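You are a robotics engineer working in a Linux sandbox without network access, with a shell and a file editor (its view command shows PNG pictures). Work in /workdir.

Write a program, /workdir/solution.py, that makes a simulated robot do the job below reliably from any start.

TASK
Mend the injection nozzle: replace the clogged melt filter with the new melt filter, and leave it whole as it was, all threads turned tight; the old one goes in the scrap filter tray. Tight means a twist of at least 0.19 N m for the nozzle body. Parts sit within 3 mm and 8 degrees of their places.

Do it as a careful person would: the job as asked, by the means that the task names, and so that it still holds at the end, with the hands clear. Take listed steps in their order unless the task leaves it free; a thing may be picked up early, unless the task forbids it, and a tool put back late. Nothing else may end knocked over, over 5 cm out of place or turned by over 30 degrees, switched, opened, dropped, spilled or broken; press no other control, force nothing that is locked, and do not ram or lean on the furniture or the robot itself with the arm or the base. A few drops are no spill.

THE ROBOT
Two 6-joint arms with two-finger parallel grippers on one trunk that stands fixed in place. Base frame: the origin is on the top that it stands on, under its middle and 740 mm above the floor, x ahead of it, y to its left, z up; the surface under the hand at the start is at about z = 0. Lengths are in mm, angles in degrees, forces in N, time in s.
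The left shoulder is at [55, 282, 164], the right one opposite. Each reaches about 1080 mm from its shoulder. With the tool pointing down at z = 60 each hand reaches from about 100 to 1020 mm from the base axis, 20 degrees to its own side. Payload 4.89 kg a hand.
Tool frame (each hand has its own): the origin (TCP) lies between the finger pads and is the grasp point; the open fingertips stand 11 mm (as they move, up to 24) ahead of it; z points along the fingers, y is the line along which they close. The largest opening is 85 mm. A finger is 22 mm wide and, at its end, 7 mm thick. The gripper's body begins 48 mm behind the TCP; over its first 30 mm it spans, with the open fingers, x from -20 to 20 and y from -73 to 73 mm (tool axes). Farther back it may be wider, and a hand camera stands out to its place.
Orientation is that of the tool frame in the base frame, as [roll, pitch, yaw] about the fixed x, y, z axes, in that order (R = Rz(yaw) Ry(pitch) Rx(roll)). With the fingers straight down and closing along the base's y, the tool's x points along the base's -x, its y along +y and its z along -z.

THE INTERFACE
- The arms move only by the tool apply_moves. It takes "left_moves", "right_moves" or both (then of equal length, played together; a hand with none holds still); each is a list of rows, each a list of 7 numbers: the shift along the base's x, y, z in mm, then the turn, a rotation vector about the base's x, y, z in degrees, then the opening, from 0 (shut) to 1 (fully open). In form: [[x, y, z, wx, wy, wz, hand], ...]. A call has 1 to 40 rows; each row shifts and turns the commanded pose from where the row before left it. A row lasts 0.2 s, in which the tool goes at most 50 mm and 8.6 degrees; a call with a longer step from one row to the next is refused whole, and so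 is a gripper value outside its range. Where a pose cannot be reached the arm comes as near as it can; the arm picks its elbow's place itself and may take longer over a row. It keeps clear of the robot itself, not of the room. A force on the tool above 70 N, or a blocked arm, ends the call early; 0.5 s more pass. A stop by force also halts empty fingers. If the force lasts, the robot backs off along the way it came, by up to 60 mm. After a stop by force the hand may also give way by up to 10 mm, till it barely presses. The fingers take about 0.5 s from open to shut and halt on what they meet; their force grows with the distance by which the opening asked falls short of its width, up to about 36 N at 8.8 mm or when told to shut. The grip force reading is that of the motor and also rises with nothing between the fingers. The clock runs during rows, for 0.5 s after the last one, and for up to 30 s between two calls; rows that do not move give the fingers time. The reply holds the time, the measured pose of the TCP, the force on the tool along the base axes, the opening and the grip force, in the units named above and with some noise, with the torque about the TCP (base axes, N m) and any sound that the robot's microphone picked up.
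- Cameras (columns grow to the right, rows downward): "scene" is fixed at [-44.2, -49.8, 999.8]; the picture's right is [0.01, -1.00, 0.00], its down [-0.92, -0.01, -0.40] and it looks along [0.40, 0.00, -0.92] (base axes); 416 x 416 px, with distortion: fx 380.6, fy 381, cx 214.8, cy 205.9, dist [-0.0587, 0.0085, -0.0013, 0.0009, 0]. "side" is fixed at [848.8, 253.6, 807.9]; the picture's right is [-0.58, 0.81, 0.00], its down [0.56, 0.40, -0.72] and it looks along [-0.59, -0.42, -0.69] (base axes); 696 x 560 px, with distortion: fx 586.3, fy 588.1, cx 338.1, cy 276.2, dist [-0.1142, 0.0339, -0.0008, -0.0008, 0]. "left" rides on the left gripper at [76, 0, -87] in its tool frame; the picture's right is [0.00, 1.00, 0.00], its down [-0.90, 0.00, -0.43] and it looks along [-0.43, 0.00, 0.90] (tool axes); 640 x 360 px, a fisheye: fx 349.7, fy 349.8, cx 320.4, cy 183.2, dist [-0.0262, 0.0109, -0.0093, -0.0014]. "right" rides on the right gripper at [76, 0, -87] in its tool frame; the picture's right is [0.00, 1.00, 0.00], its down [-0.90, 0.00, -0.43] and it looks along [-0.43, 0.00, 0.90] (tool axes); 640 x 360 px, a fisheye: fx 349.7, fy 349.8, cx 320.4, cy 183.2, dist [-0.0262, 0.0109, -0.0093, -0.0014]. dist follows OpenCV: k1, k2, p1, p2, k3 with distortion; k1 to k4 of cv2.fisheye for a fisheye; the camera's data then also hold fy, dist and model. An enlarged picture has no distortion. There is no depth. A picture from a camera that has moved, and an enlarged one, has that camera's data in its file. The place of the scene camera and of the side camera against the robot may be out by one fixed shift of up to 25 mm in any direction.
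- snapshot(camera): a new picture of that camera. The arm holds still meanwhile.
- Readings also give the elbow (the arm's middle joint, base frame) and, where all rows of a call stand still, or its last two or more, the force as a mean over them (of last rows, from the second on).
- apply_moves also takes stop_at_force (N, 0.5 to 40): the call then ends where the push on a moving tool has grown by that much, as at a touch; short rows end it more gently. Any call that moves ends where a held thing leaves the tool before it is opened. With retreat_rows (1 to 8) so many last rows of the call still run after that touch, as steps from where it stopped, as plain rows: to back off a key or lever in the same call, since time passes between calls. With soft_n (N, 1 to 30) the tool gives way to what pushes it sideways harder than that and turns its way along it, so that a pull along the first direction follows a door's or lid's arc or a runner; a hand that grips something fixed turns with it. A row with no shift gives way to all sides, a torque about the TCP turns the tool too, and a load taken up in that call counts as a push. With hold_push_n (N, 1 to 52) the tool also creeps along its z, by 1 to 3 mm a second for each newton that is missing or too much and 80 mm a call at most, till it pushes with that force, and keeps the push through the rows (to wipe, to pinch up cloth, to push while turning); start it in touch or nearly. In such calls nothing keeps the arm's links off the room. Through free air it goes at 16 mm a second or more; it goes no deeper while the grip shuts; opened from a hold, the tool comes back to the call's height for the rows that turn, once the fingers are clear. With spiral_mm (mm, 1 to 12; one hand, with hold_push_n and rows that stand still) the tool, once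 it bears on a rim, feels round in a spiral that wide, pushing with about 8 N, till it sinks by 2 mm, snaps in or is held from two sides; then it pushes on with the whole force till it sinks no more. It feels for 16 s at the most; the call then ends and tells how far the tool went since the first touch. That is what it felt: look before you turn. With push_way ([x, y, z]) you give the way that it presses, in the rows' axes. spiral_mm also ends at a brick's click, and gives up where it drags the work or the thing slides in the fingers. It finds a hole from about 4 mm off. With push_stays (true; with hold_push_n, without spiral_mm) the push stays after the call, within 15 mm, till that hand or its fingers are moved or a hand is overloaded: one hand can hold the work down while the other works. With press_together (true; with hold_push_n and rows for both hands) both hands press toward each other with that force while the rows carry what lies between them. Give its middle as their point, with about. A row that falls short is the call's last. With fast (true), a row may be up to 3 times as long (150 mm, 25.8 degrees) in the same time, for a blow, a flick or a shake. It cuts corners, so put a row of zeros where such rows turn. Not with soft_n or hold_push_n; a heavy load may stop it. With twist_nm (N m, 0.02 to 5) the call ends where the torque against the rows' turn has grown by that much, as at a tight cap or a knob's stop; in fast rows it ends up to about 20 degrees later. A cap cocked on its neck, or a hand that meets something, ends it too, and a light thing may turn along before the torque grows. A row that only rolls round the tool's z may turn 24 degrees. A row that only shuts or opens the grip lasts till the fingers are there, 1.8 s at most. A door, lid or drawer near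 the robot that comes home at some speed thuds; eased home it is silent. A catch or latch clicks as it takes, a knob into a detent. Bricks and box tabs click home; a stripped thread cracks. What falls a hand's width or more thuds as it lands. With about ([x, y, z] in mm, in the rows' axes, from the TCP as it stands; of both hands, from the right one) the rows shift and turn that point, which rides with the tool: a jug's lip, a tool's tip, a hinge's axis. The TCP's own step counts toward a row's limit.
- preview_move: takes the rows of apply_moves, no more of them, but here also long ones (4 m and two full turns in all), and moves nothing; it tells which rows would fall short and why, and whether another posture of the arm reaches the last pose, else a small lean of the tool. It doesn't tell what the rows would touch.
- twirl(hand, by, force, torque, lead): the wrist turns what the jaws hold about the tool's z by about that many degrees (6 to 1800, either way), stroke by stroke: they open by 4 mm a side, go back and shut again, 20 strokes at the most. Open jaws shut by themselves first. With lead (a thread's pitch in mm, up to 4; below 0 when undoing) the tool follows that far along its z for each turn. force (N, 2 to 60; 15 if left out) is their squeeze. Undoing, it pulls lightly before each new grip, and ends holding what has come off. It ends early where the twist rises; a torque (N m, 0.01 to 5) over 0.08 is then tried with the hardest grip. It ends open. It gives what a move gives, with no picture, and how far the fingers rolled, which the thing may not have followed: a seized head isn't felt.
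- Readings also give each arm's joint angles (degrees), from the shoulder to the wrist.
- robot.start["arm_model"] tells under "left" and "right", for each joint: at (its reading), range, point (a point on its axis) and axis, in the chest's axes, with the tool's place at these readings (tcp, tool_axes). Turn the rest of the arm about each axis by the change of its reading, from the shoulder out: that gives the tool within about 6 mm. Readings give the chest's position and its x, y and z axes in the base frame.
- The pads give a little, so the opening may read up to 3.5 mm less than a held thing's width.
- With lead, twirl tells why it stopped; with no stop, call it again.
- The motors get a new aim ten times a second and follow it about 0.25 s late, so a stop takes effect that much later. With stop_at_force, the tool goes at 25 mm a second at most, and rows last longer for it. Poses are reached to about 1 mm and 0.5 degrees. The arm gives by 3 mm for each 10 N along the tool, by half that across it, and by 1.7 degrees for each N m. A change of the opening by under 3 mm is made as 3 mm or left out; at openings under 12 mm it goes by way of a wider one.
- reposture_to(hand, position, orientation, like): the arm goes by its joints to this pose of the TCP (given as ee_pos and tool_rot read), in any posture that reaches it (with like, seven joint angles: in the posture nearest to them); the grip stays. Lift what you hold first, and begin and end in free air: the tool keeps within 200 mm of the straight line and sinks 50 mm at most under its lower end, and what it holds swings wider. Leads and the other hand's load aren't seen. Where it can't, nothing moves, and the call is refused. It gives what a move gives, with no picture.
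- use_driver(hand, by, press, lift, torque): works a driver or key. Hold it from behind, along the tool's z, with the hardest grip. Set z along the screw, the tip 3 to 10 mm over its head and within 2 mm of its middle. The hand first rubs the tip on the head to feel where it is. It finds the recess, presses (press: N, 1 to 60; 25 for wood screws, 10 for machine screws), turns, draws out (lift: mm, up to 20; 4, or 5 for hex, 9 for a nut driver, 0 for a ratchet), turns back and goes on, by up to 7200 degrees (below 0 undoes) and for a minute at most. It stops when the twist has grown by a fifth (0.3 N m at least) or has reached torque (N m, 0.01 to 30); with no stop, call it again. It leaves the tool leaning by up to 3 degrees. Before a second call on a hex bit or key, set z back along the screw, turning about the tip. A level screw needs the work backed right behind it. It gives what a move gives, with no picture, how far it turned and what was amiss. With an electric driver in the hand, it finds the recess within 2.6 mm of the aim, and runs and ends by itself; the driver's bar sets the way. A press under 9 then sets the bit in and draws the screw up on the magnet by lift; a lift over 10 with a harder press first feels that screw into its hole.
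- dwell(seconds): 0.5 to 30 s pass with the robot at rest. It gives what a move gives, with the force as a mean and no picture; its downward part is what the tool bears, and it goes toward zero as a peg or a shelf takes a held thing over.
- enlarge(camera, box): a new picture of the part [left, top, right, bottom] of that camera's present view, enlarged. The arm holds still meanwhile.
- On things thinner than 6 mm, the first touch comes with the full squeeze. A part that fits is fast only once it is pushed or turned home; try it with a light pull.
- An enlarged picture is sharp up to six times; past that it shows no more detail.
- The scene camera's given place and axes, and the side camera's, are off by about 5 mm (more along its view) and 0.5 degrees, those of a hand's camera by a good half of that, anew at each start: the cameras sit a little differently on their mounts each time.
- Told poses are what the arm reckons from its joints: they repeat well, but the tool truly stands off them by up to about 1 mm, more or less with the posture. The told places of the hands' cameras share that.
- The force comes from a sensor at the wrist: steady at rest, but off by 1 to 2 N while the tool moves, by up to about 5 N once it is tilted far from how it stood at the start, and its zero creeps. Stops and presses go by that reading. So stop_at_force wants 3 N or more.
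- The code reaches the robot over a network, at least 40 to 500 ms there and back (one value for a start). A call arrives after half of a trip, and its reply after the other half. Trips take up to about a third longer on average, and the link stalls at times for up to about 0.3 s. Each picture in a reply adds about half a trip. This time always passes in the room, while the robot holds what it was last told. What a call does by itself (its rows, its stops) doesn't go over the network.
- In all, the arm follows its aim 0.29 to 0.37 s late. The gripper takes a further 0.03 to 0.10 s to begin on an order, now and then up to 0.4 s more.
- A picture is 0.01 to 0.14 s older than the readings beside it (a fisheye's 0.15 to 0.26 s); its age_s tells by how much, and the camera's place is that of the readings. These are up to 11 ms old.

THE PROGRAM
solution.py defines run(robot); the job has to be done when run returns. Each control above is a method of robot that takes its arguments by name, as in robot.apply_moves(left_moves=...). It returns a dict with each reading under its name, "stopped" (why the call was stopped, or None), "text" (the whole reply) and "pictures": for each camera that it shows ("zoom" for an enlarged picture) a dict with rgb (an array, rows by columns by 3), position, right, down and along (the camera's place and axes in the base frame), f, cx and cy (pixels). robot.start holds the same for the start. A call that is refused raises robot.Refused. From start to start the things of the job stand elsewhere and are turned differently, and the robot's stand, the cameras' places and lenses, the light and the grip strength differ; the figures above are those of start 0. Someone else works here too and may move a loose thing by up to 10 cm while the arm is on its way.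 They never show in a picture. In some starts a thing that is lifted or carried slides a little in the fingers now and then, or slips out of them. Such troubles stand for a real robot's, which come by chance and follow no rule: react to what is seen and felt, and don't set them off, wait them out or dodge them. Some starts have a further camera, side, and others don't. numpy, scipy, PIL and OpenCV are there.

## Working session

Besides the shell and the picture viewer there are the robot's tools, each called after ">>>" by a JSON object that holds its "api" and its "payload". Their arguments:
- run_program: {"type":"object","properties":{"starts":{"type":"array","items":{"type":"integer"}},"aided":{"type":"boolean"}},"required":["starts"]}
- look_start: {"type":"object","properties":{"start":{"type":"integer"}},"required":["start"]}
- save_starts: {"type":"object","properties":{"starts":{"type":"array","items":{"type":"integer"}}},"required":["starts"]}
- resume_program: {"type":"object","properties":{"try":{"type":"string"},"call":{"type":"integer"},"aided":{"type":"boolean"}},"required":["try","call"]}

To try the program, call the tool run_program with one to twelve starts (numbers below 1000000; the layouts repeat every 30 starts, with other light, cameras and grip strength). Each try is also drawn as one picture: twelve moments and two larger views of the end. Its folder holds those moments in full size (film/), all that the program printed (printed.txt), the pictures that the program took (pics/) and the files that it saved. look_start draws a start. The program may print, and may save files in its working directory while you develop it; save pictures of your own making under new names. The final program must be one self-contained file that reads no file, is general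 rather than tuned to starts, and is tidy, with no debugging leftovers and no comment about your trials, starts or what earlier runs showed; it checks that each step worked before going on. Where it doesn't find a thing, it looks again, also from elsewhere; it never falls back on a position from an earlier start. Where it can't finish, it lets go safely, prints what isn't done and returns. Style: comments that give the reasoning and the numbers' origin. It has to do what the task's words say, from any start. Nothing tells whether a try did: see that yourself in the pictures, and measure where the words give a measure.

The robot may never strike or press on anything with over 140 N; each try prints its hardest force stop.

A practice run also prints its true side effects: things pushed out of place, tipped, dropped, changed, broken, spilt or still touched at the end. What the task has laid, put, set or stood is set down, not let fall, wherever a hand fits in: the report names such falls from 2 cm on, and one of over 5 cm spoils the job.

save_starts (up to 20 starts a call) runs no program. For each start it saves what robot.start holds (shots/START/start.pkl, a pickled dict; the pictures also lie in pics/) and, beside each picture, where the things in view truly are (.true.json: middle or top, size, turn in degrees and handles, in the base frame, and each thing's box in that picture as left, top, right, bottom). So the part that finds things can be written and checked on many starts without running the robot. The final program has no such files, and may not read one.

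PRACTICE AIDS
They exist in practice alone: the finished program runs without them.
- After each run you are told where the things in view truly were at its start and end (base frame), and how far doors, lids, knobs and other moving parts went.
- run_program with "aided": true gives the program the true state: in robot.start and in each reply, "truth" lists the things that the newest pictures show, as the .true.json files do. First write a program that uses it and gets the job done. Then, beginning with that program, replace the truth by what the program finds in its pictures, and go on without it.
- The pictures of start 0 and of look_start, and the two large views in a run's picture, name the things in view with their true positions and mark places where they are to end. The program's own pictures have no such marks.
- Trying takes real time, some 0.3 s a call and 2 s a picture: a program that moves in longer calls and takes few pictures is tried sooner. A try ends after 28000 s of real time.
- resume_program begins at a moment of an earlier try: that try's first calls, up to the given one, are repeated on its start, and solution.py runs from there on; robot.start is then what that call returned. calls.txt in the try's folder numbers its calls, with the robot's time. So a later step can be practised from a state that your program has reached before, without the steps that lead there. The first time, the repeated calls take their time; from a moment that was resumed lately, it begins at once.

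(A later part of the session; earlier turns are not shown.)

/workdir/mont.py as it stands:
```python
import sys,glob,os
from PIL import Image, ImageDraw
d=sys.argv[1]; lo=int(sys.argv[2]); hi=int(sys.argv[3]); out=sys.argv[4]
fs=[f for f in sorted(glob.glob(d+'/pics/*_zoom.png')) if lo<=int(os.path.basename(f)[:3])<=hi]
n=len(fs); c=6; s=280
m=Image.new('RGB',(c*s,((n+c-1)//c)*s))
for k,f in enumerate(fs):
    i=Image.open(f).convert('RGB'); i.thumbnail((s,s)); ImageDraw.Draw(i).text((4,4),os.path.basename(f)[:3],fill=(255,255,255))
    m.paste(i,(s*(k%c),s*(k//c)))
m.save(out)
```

View /workdir/v/a.png

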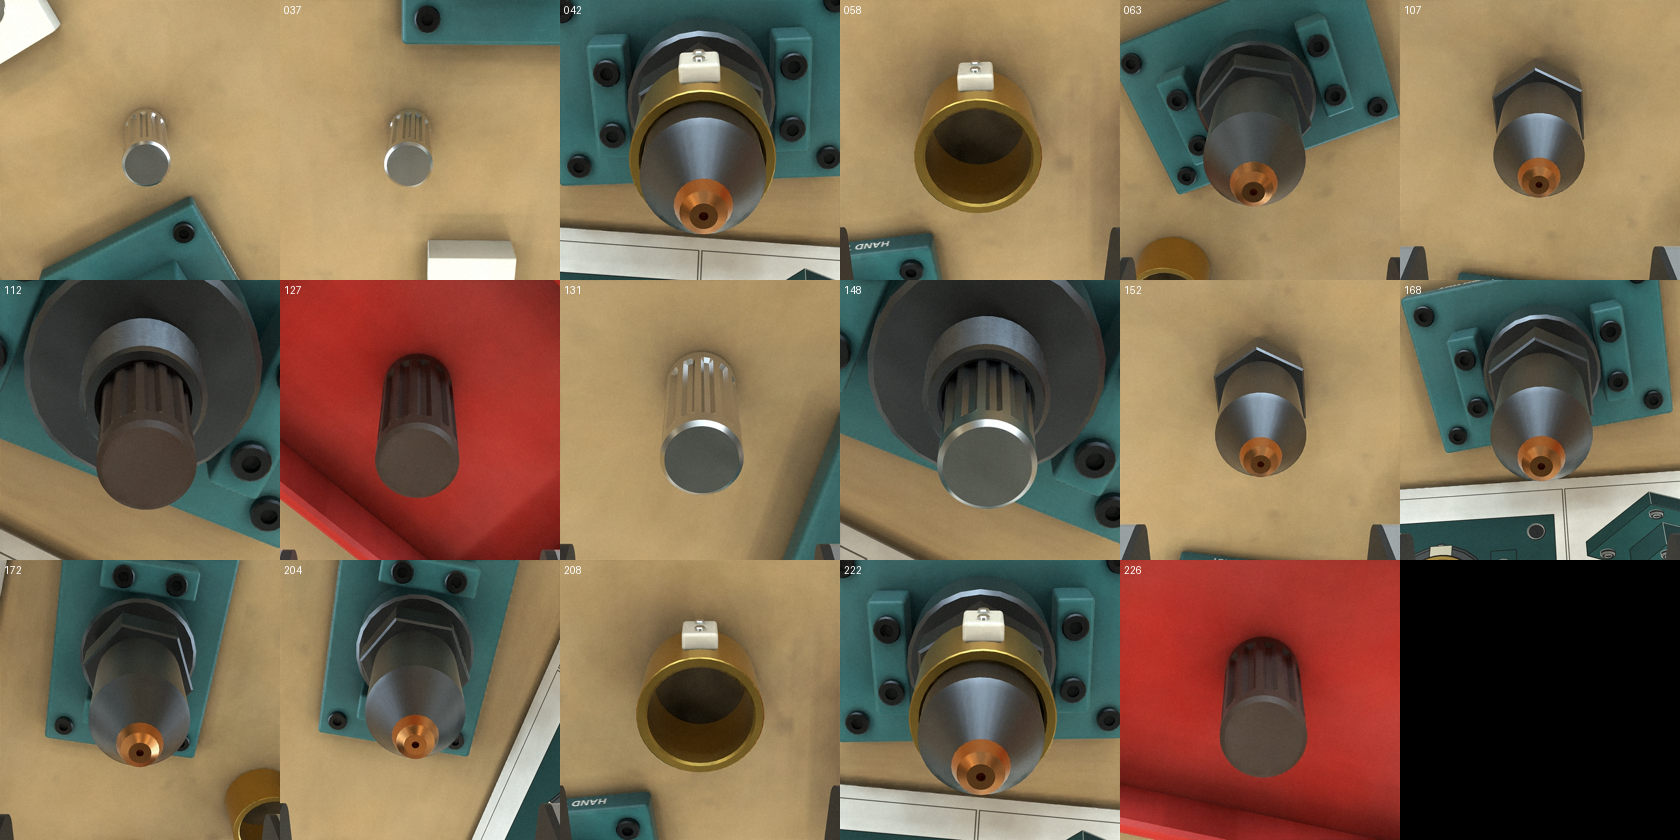

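View /workdir/v/b.png

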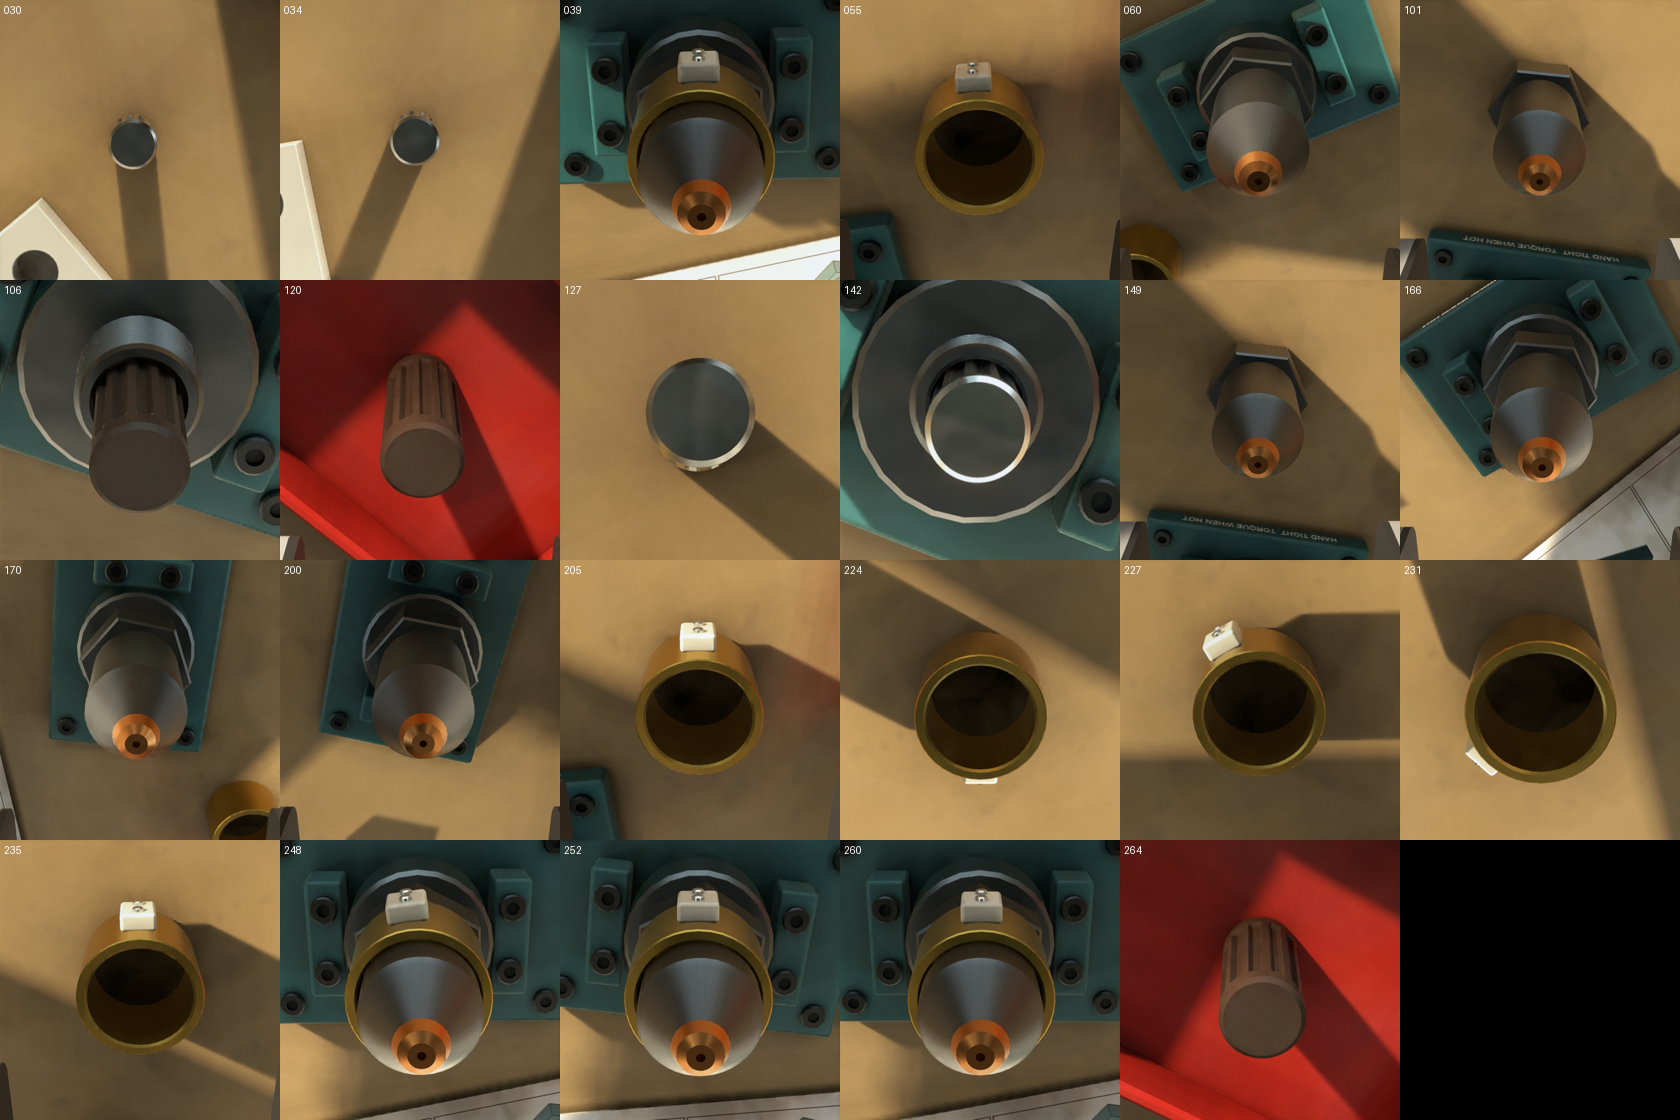

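```bash
cd /workdir && sed -n 1,6p runs/052_start145/calls.txt | cut -c1-220; echo ...; awk '$1>=203 && $1<=228' runs/052_start145/calls.txt | cut -c1-260 | head -40; for d in runs/051_start* runs/052_start*; do echo $d zooms $(ls $d/pics | grep -c 'zoom.png') wide $(ls $d/pics | grep -E '(left|right|scene|side).png' | grep -v '^000' | tr '\n' ' ' | sed 's/.png//g'); done
```

```text
1 0.5 s preview_move
2 3.4 s apply_moves
3 3.5 s snapshot
4 3.8 s enlarge
5 4.0 s preview_move
6 8.5 s apply_moves
...
203 397.9 s preview_move
204 402.4 s apply_moves
205 403.9 s apply_moves
206 407.4 s apply_moves
207 409.4 s apply_moves
208 411.1 s apply_moves
209 413.8 s apply_moves
210 414.0 s enlarge
211 415.3 s apply_moves
212 415.4 s preview_move
213 416.9 s apply_moves
214 417.0 s enlarge
215 418.7 s apply_moves
216 422.8 s apply_moves
217 424.9 s apply_moves
218 426.5 s apply_moves
219 428.0 s apply_moves
220 430.7 s apply_moves
221 430.8 s enlarge
222 431.2 s preview_move
223 433.7 s apply_moves
224 433.8 s snapshot
225 434.1 s enlarge
226 434.3 s preview_move
227 437.8 s apply_moves
runs/051_start132 zooms 23 wide 004_left 009_left 014_left 113_left 218_left
runs/051_start133 zooms 27 wide 004_left 009_left 014_left 115_left 210_left 214_left 217_left 247_left
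runs/051_start134 zooms 35 wide 003_left 008_left 013_left 113_left 135_left 139_left 142_left 253_left 256_left 260_left 325_left
runs/051_start135 zooms 26 wide 003_left 008_left 013_left 134_right 238_left
runs/051_start136 zooms 23 wide 003_left 008_left 012_left 109_left 215_left
runs/051_start137 zooms 23 wide 003_left 008_left 012_left 110_left 212_left
runs/051_start138 zooms 23 wide 003_left 008_left 013_left 112_left 214_left
runs/051_start139 zooms 23 wide 004_right 009_right 014_right 114_right 215_right
runs/051_start140 zooms 23 wide 003_left 008_left 012_left 113_left 216_left
runs/051_start141 zooms 23 wide 003_left 008_left 012_left 112_left 217_left
runs/051_start142 zooms 23 wide 003_left 008_left 014_left 112_left 216_left
runs/051_start143 zooms 23 wide 003_left 008_left 013_left 111_left 218_left
runs/052_start144 zooms 23 wide 003_left 008_left 014_left 114_left 218_left
runs/052_start145 zooms 29 wide 003_left 008_left 012_left 114_left 214_left 218_left 221_left 263_left
runs/052_start146 zooms 23 wide 003_left 008_left 012_left 114_left 219_left
runs/052_start147 zooms 23 wide 003_left 008_left 012_left 115_left 215_left
runs/052_start148 zooms 23 wide 003_left 008_left 014_left 121_left 225_left
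runs/052_start149 zooms 23 wide 006_left 011_left 016_left 116_left 222_left
runs/052_start150 zooms 23 wide 003_left 008_left 013_left 112_left 217_left
runs/052_start151 zooms 23 wide 003_left 008_left 012_left 108_left 212_left
runs/052_start152 zooms 23 wide 004_left 008_left 013_left 111_left 218_left
runs/052_start153 zooms 23 wide 003_left 008_left 013_left 110_left 212_left
runs/052_start154 zooms 25 wide 003_left 008_left 013_left 113_left 228_left
runs/052_start155 zooms 23 wide 004_left 008_left 013_left 113_right 218_left
```

```bash
cd /workdir && cat > mont2.py <<'E'
import sys,glob,os
from PIL import Image, ImageDraw
rows=[('runs/052_start145',204,236),('runs/051_start133',200,232),('runs/051_start135',28,58),('runs/052_start154',195,230)]
s=205;c=8
m=Image.new('RGB',(c*s,len(rows)*s))
for r,(d,lo,hi) in enumerate(rows):
    fs=[f for f in sorted(glob.glob(d+'/pics/*.png')) if lo<=int(os.path.basename(f)[:3])<=hi]
    print(d,[os.path.basename(f) for f in fs])
    for k,f in enumerate(fs[:c]):
        i=Image.open(f).convert('RGB'); i.thumbnail((s,s)); ImageDraw.Draw(i).text((4,4),d[-3:]+' '+os.path.basename(f)[:3],fill=(255,255,255))
        m.paste(i,(s*k,s*r))
m.save('v/a.png')
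E
python3 mont2.py; python3 mont.py runs/051_start135 25 400 v/b.png
```

```text
runs/052_start145 ['205_zoom.png', '214_left.png', '218_left.png', '221_left.png', '224_zoom.png', '227_zoom.png', '231_zoom.png', '235_zoom.png']
runs/051_start133 ['202_zoom.png', '210_left.png', '214_left.png', '217_left.png', '220_zoom.png', '223_zoom.png', '227_zoom.png', '231_zoom.png']
runs/051_start135 ['029_zoom.png', '033_zoom.png', '038_zoom.png', '048_zoom.png', '052_zoom.png']
runs/052_start154 ['198_zoom.png', '213_zoom.png', '217_zoom.png', '224_zoom.png', '228_left.png', '229_zoom.png']
```

View /workdir/v/a.png

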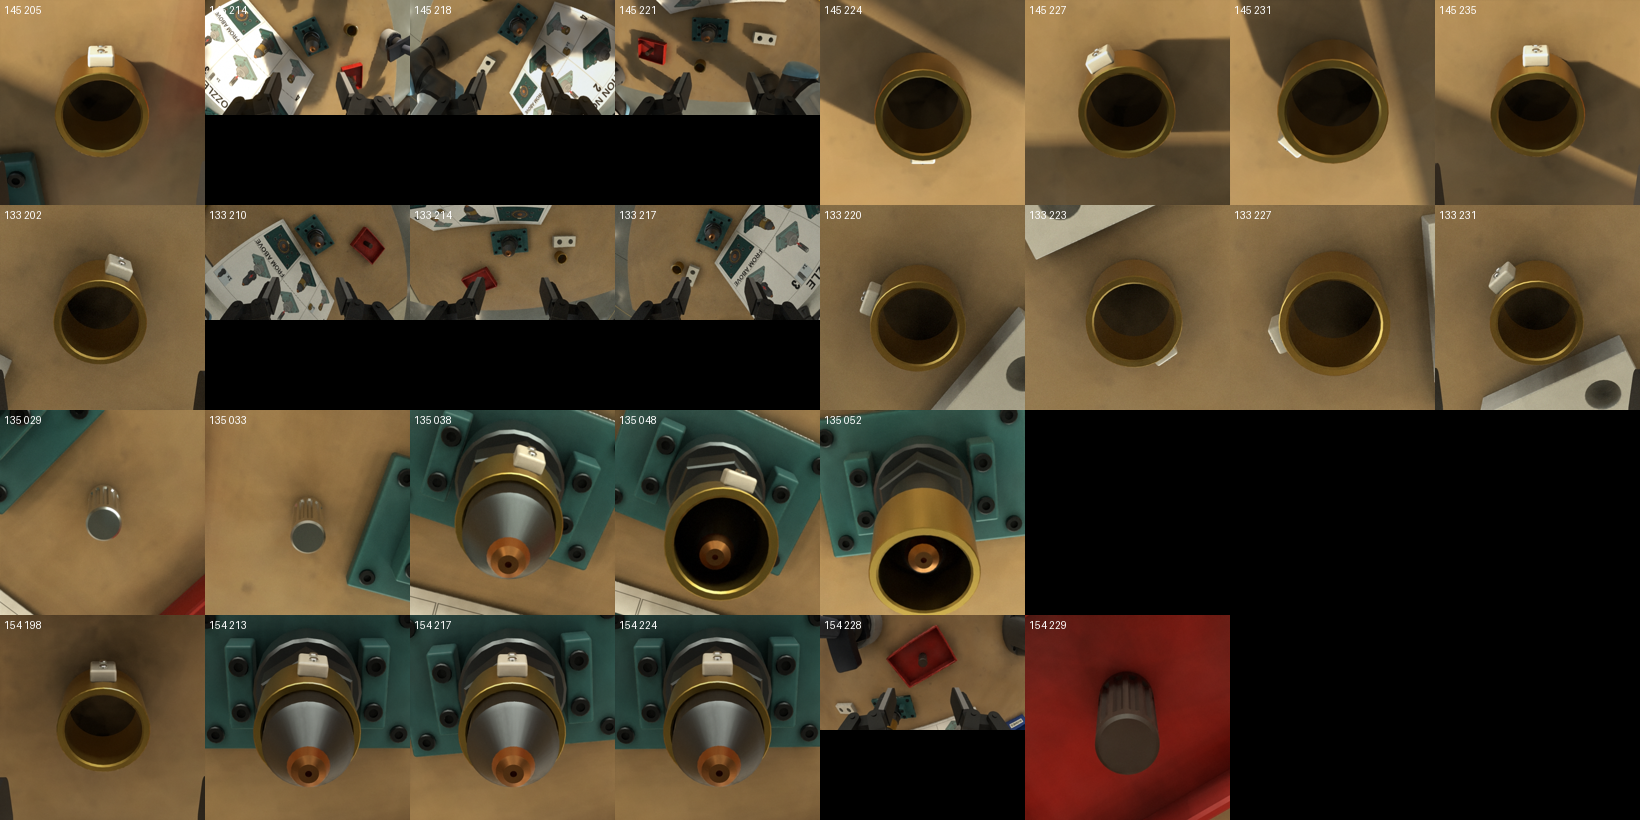

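View /workdir/v/b.png

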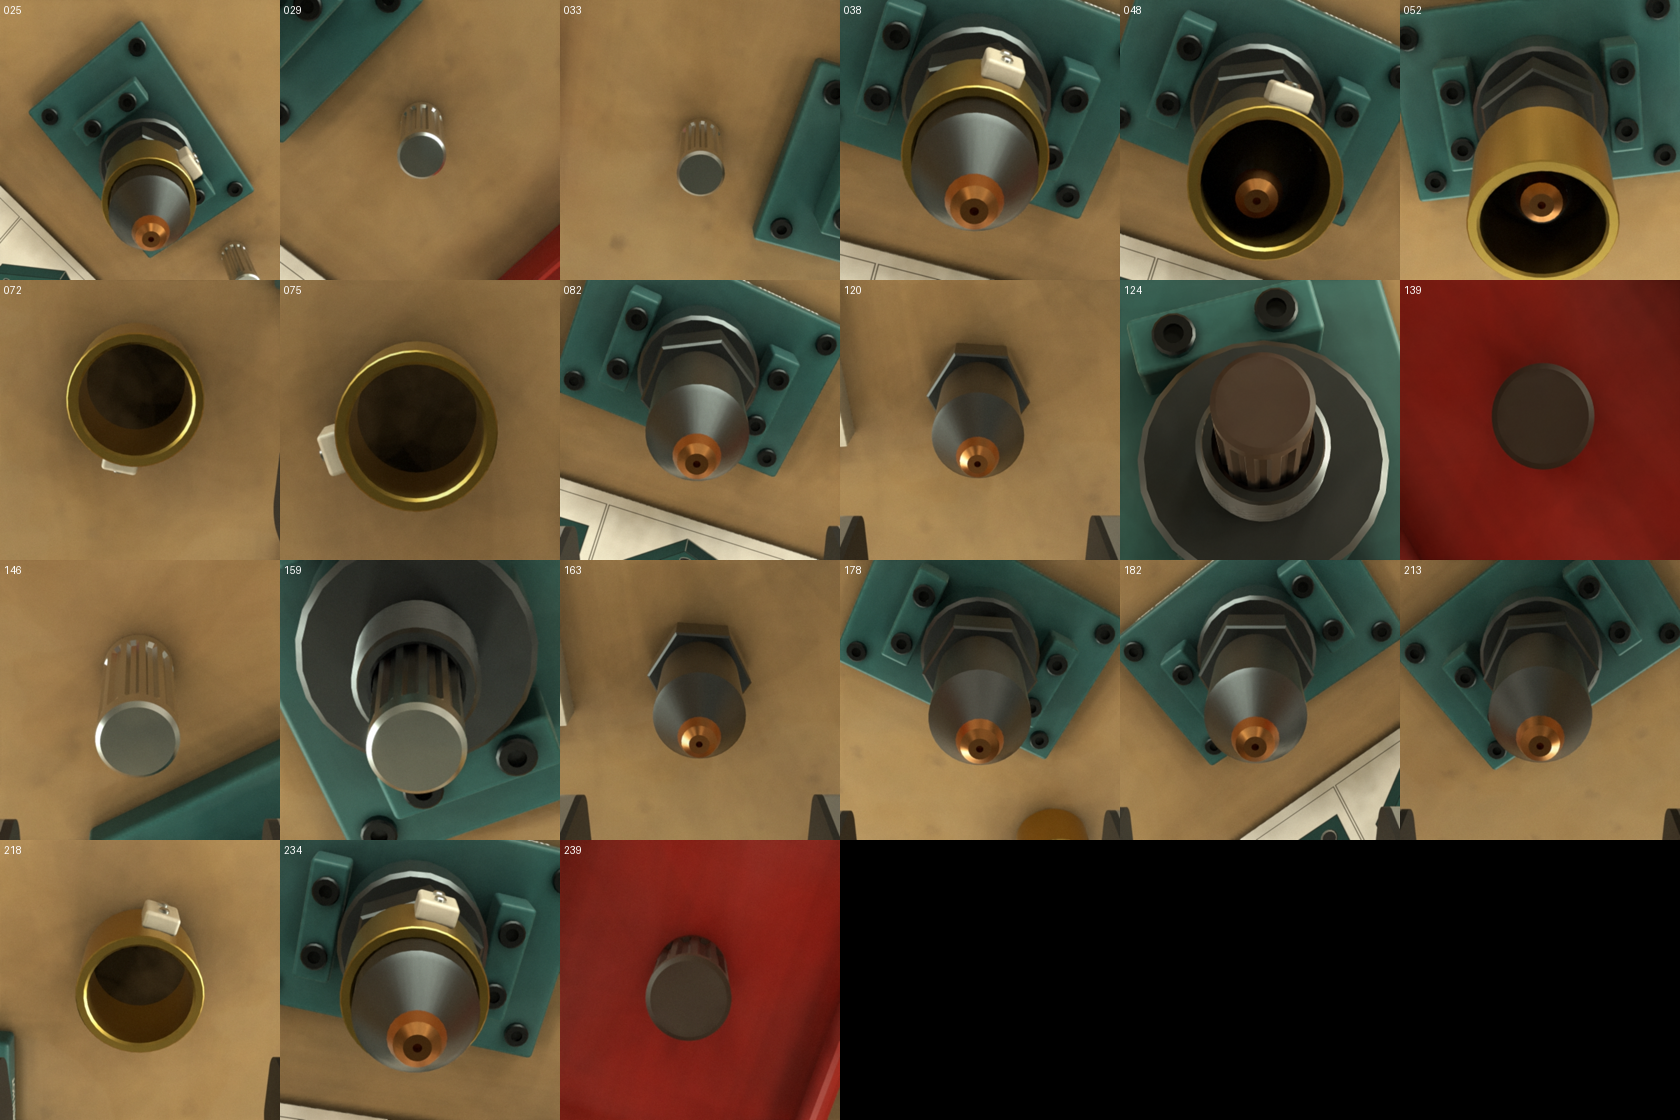

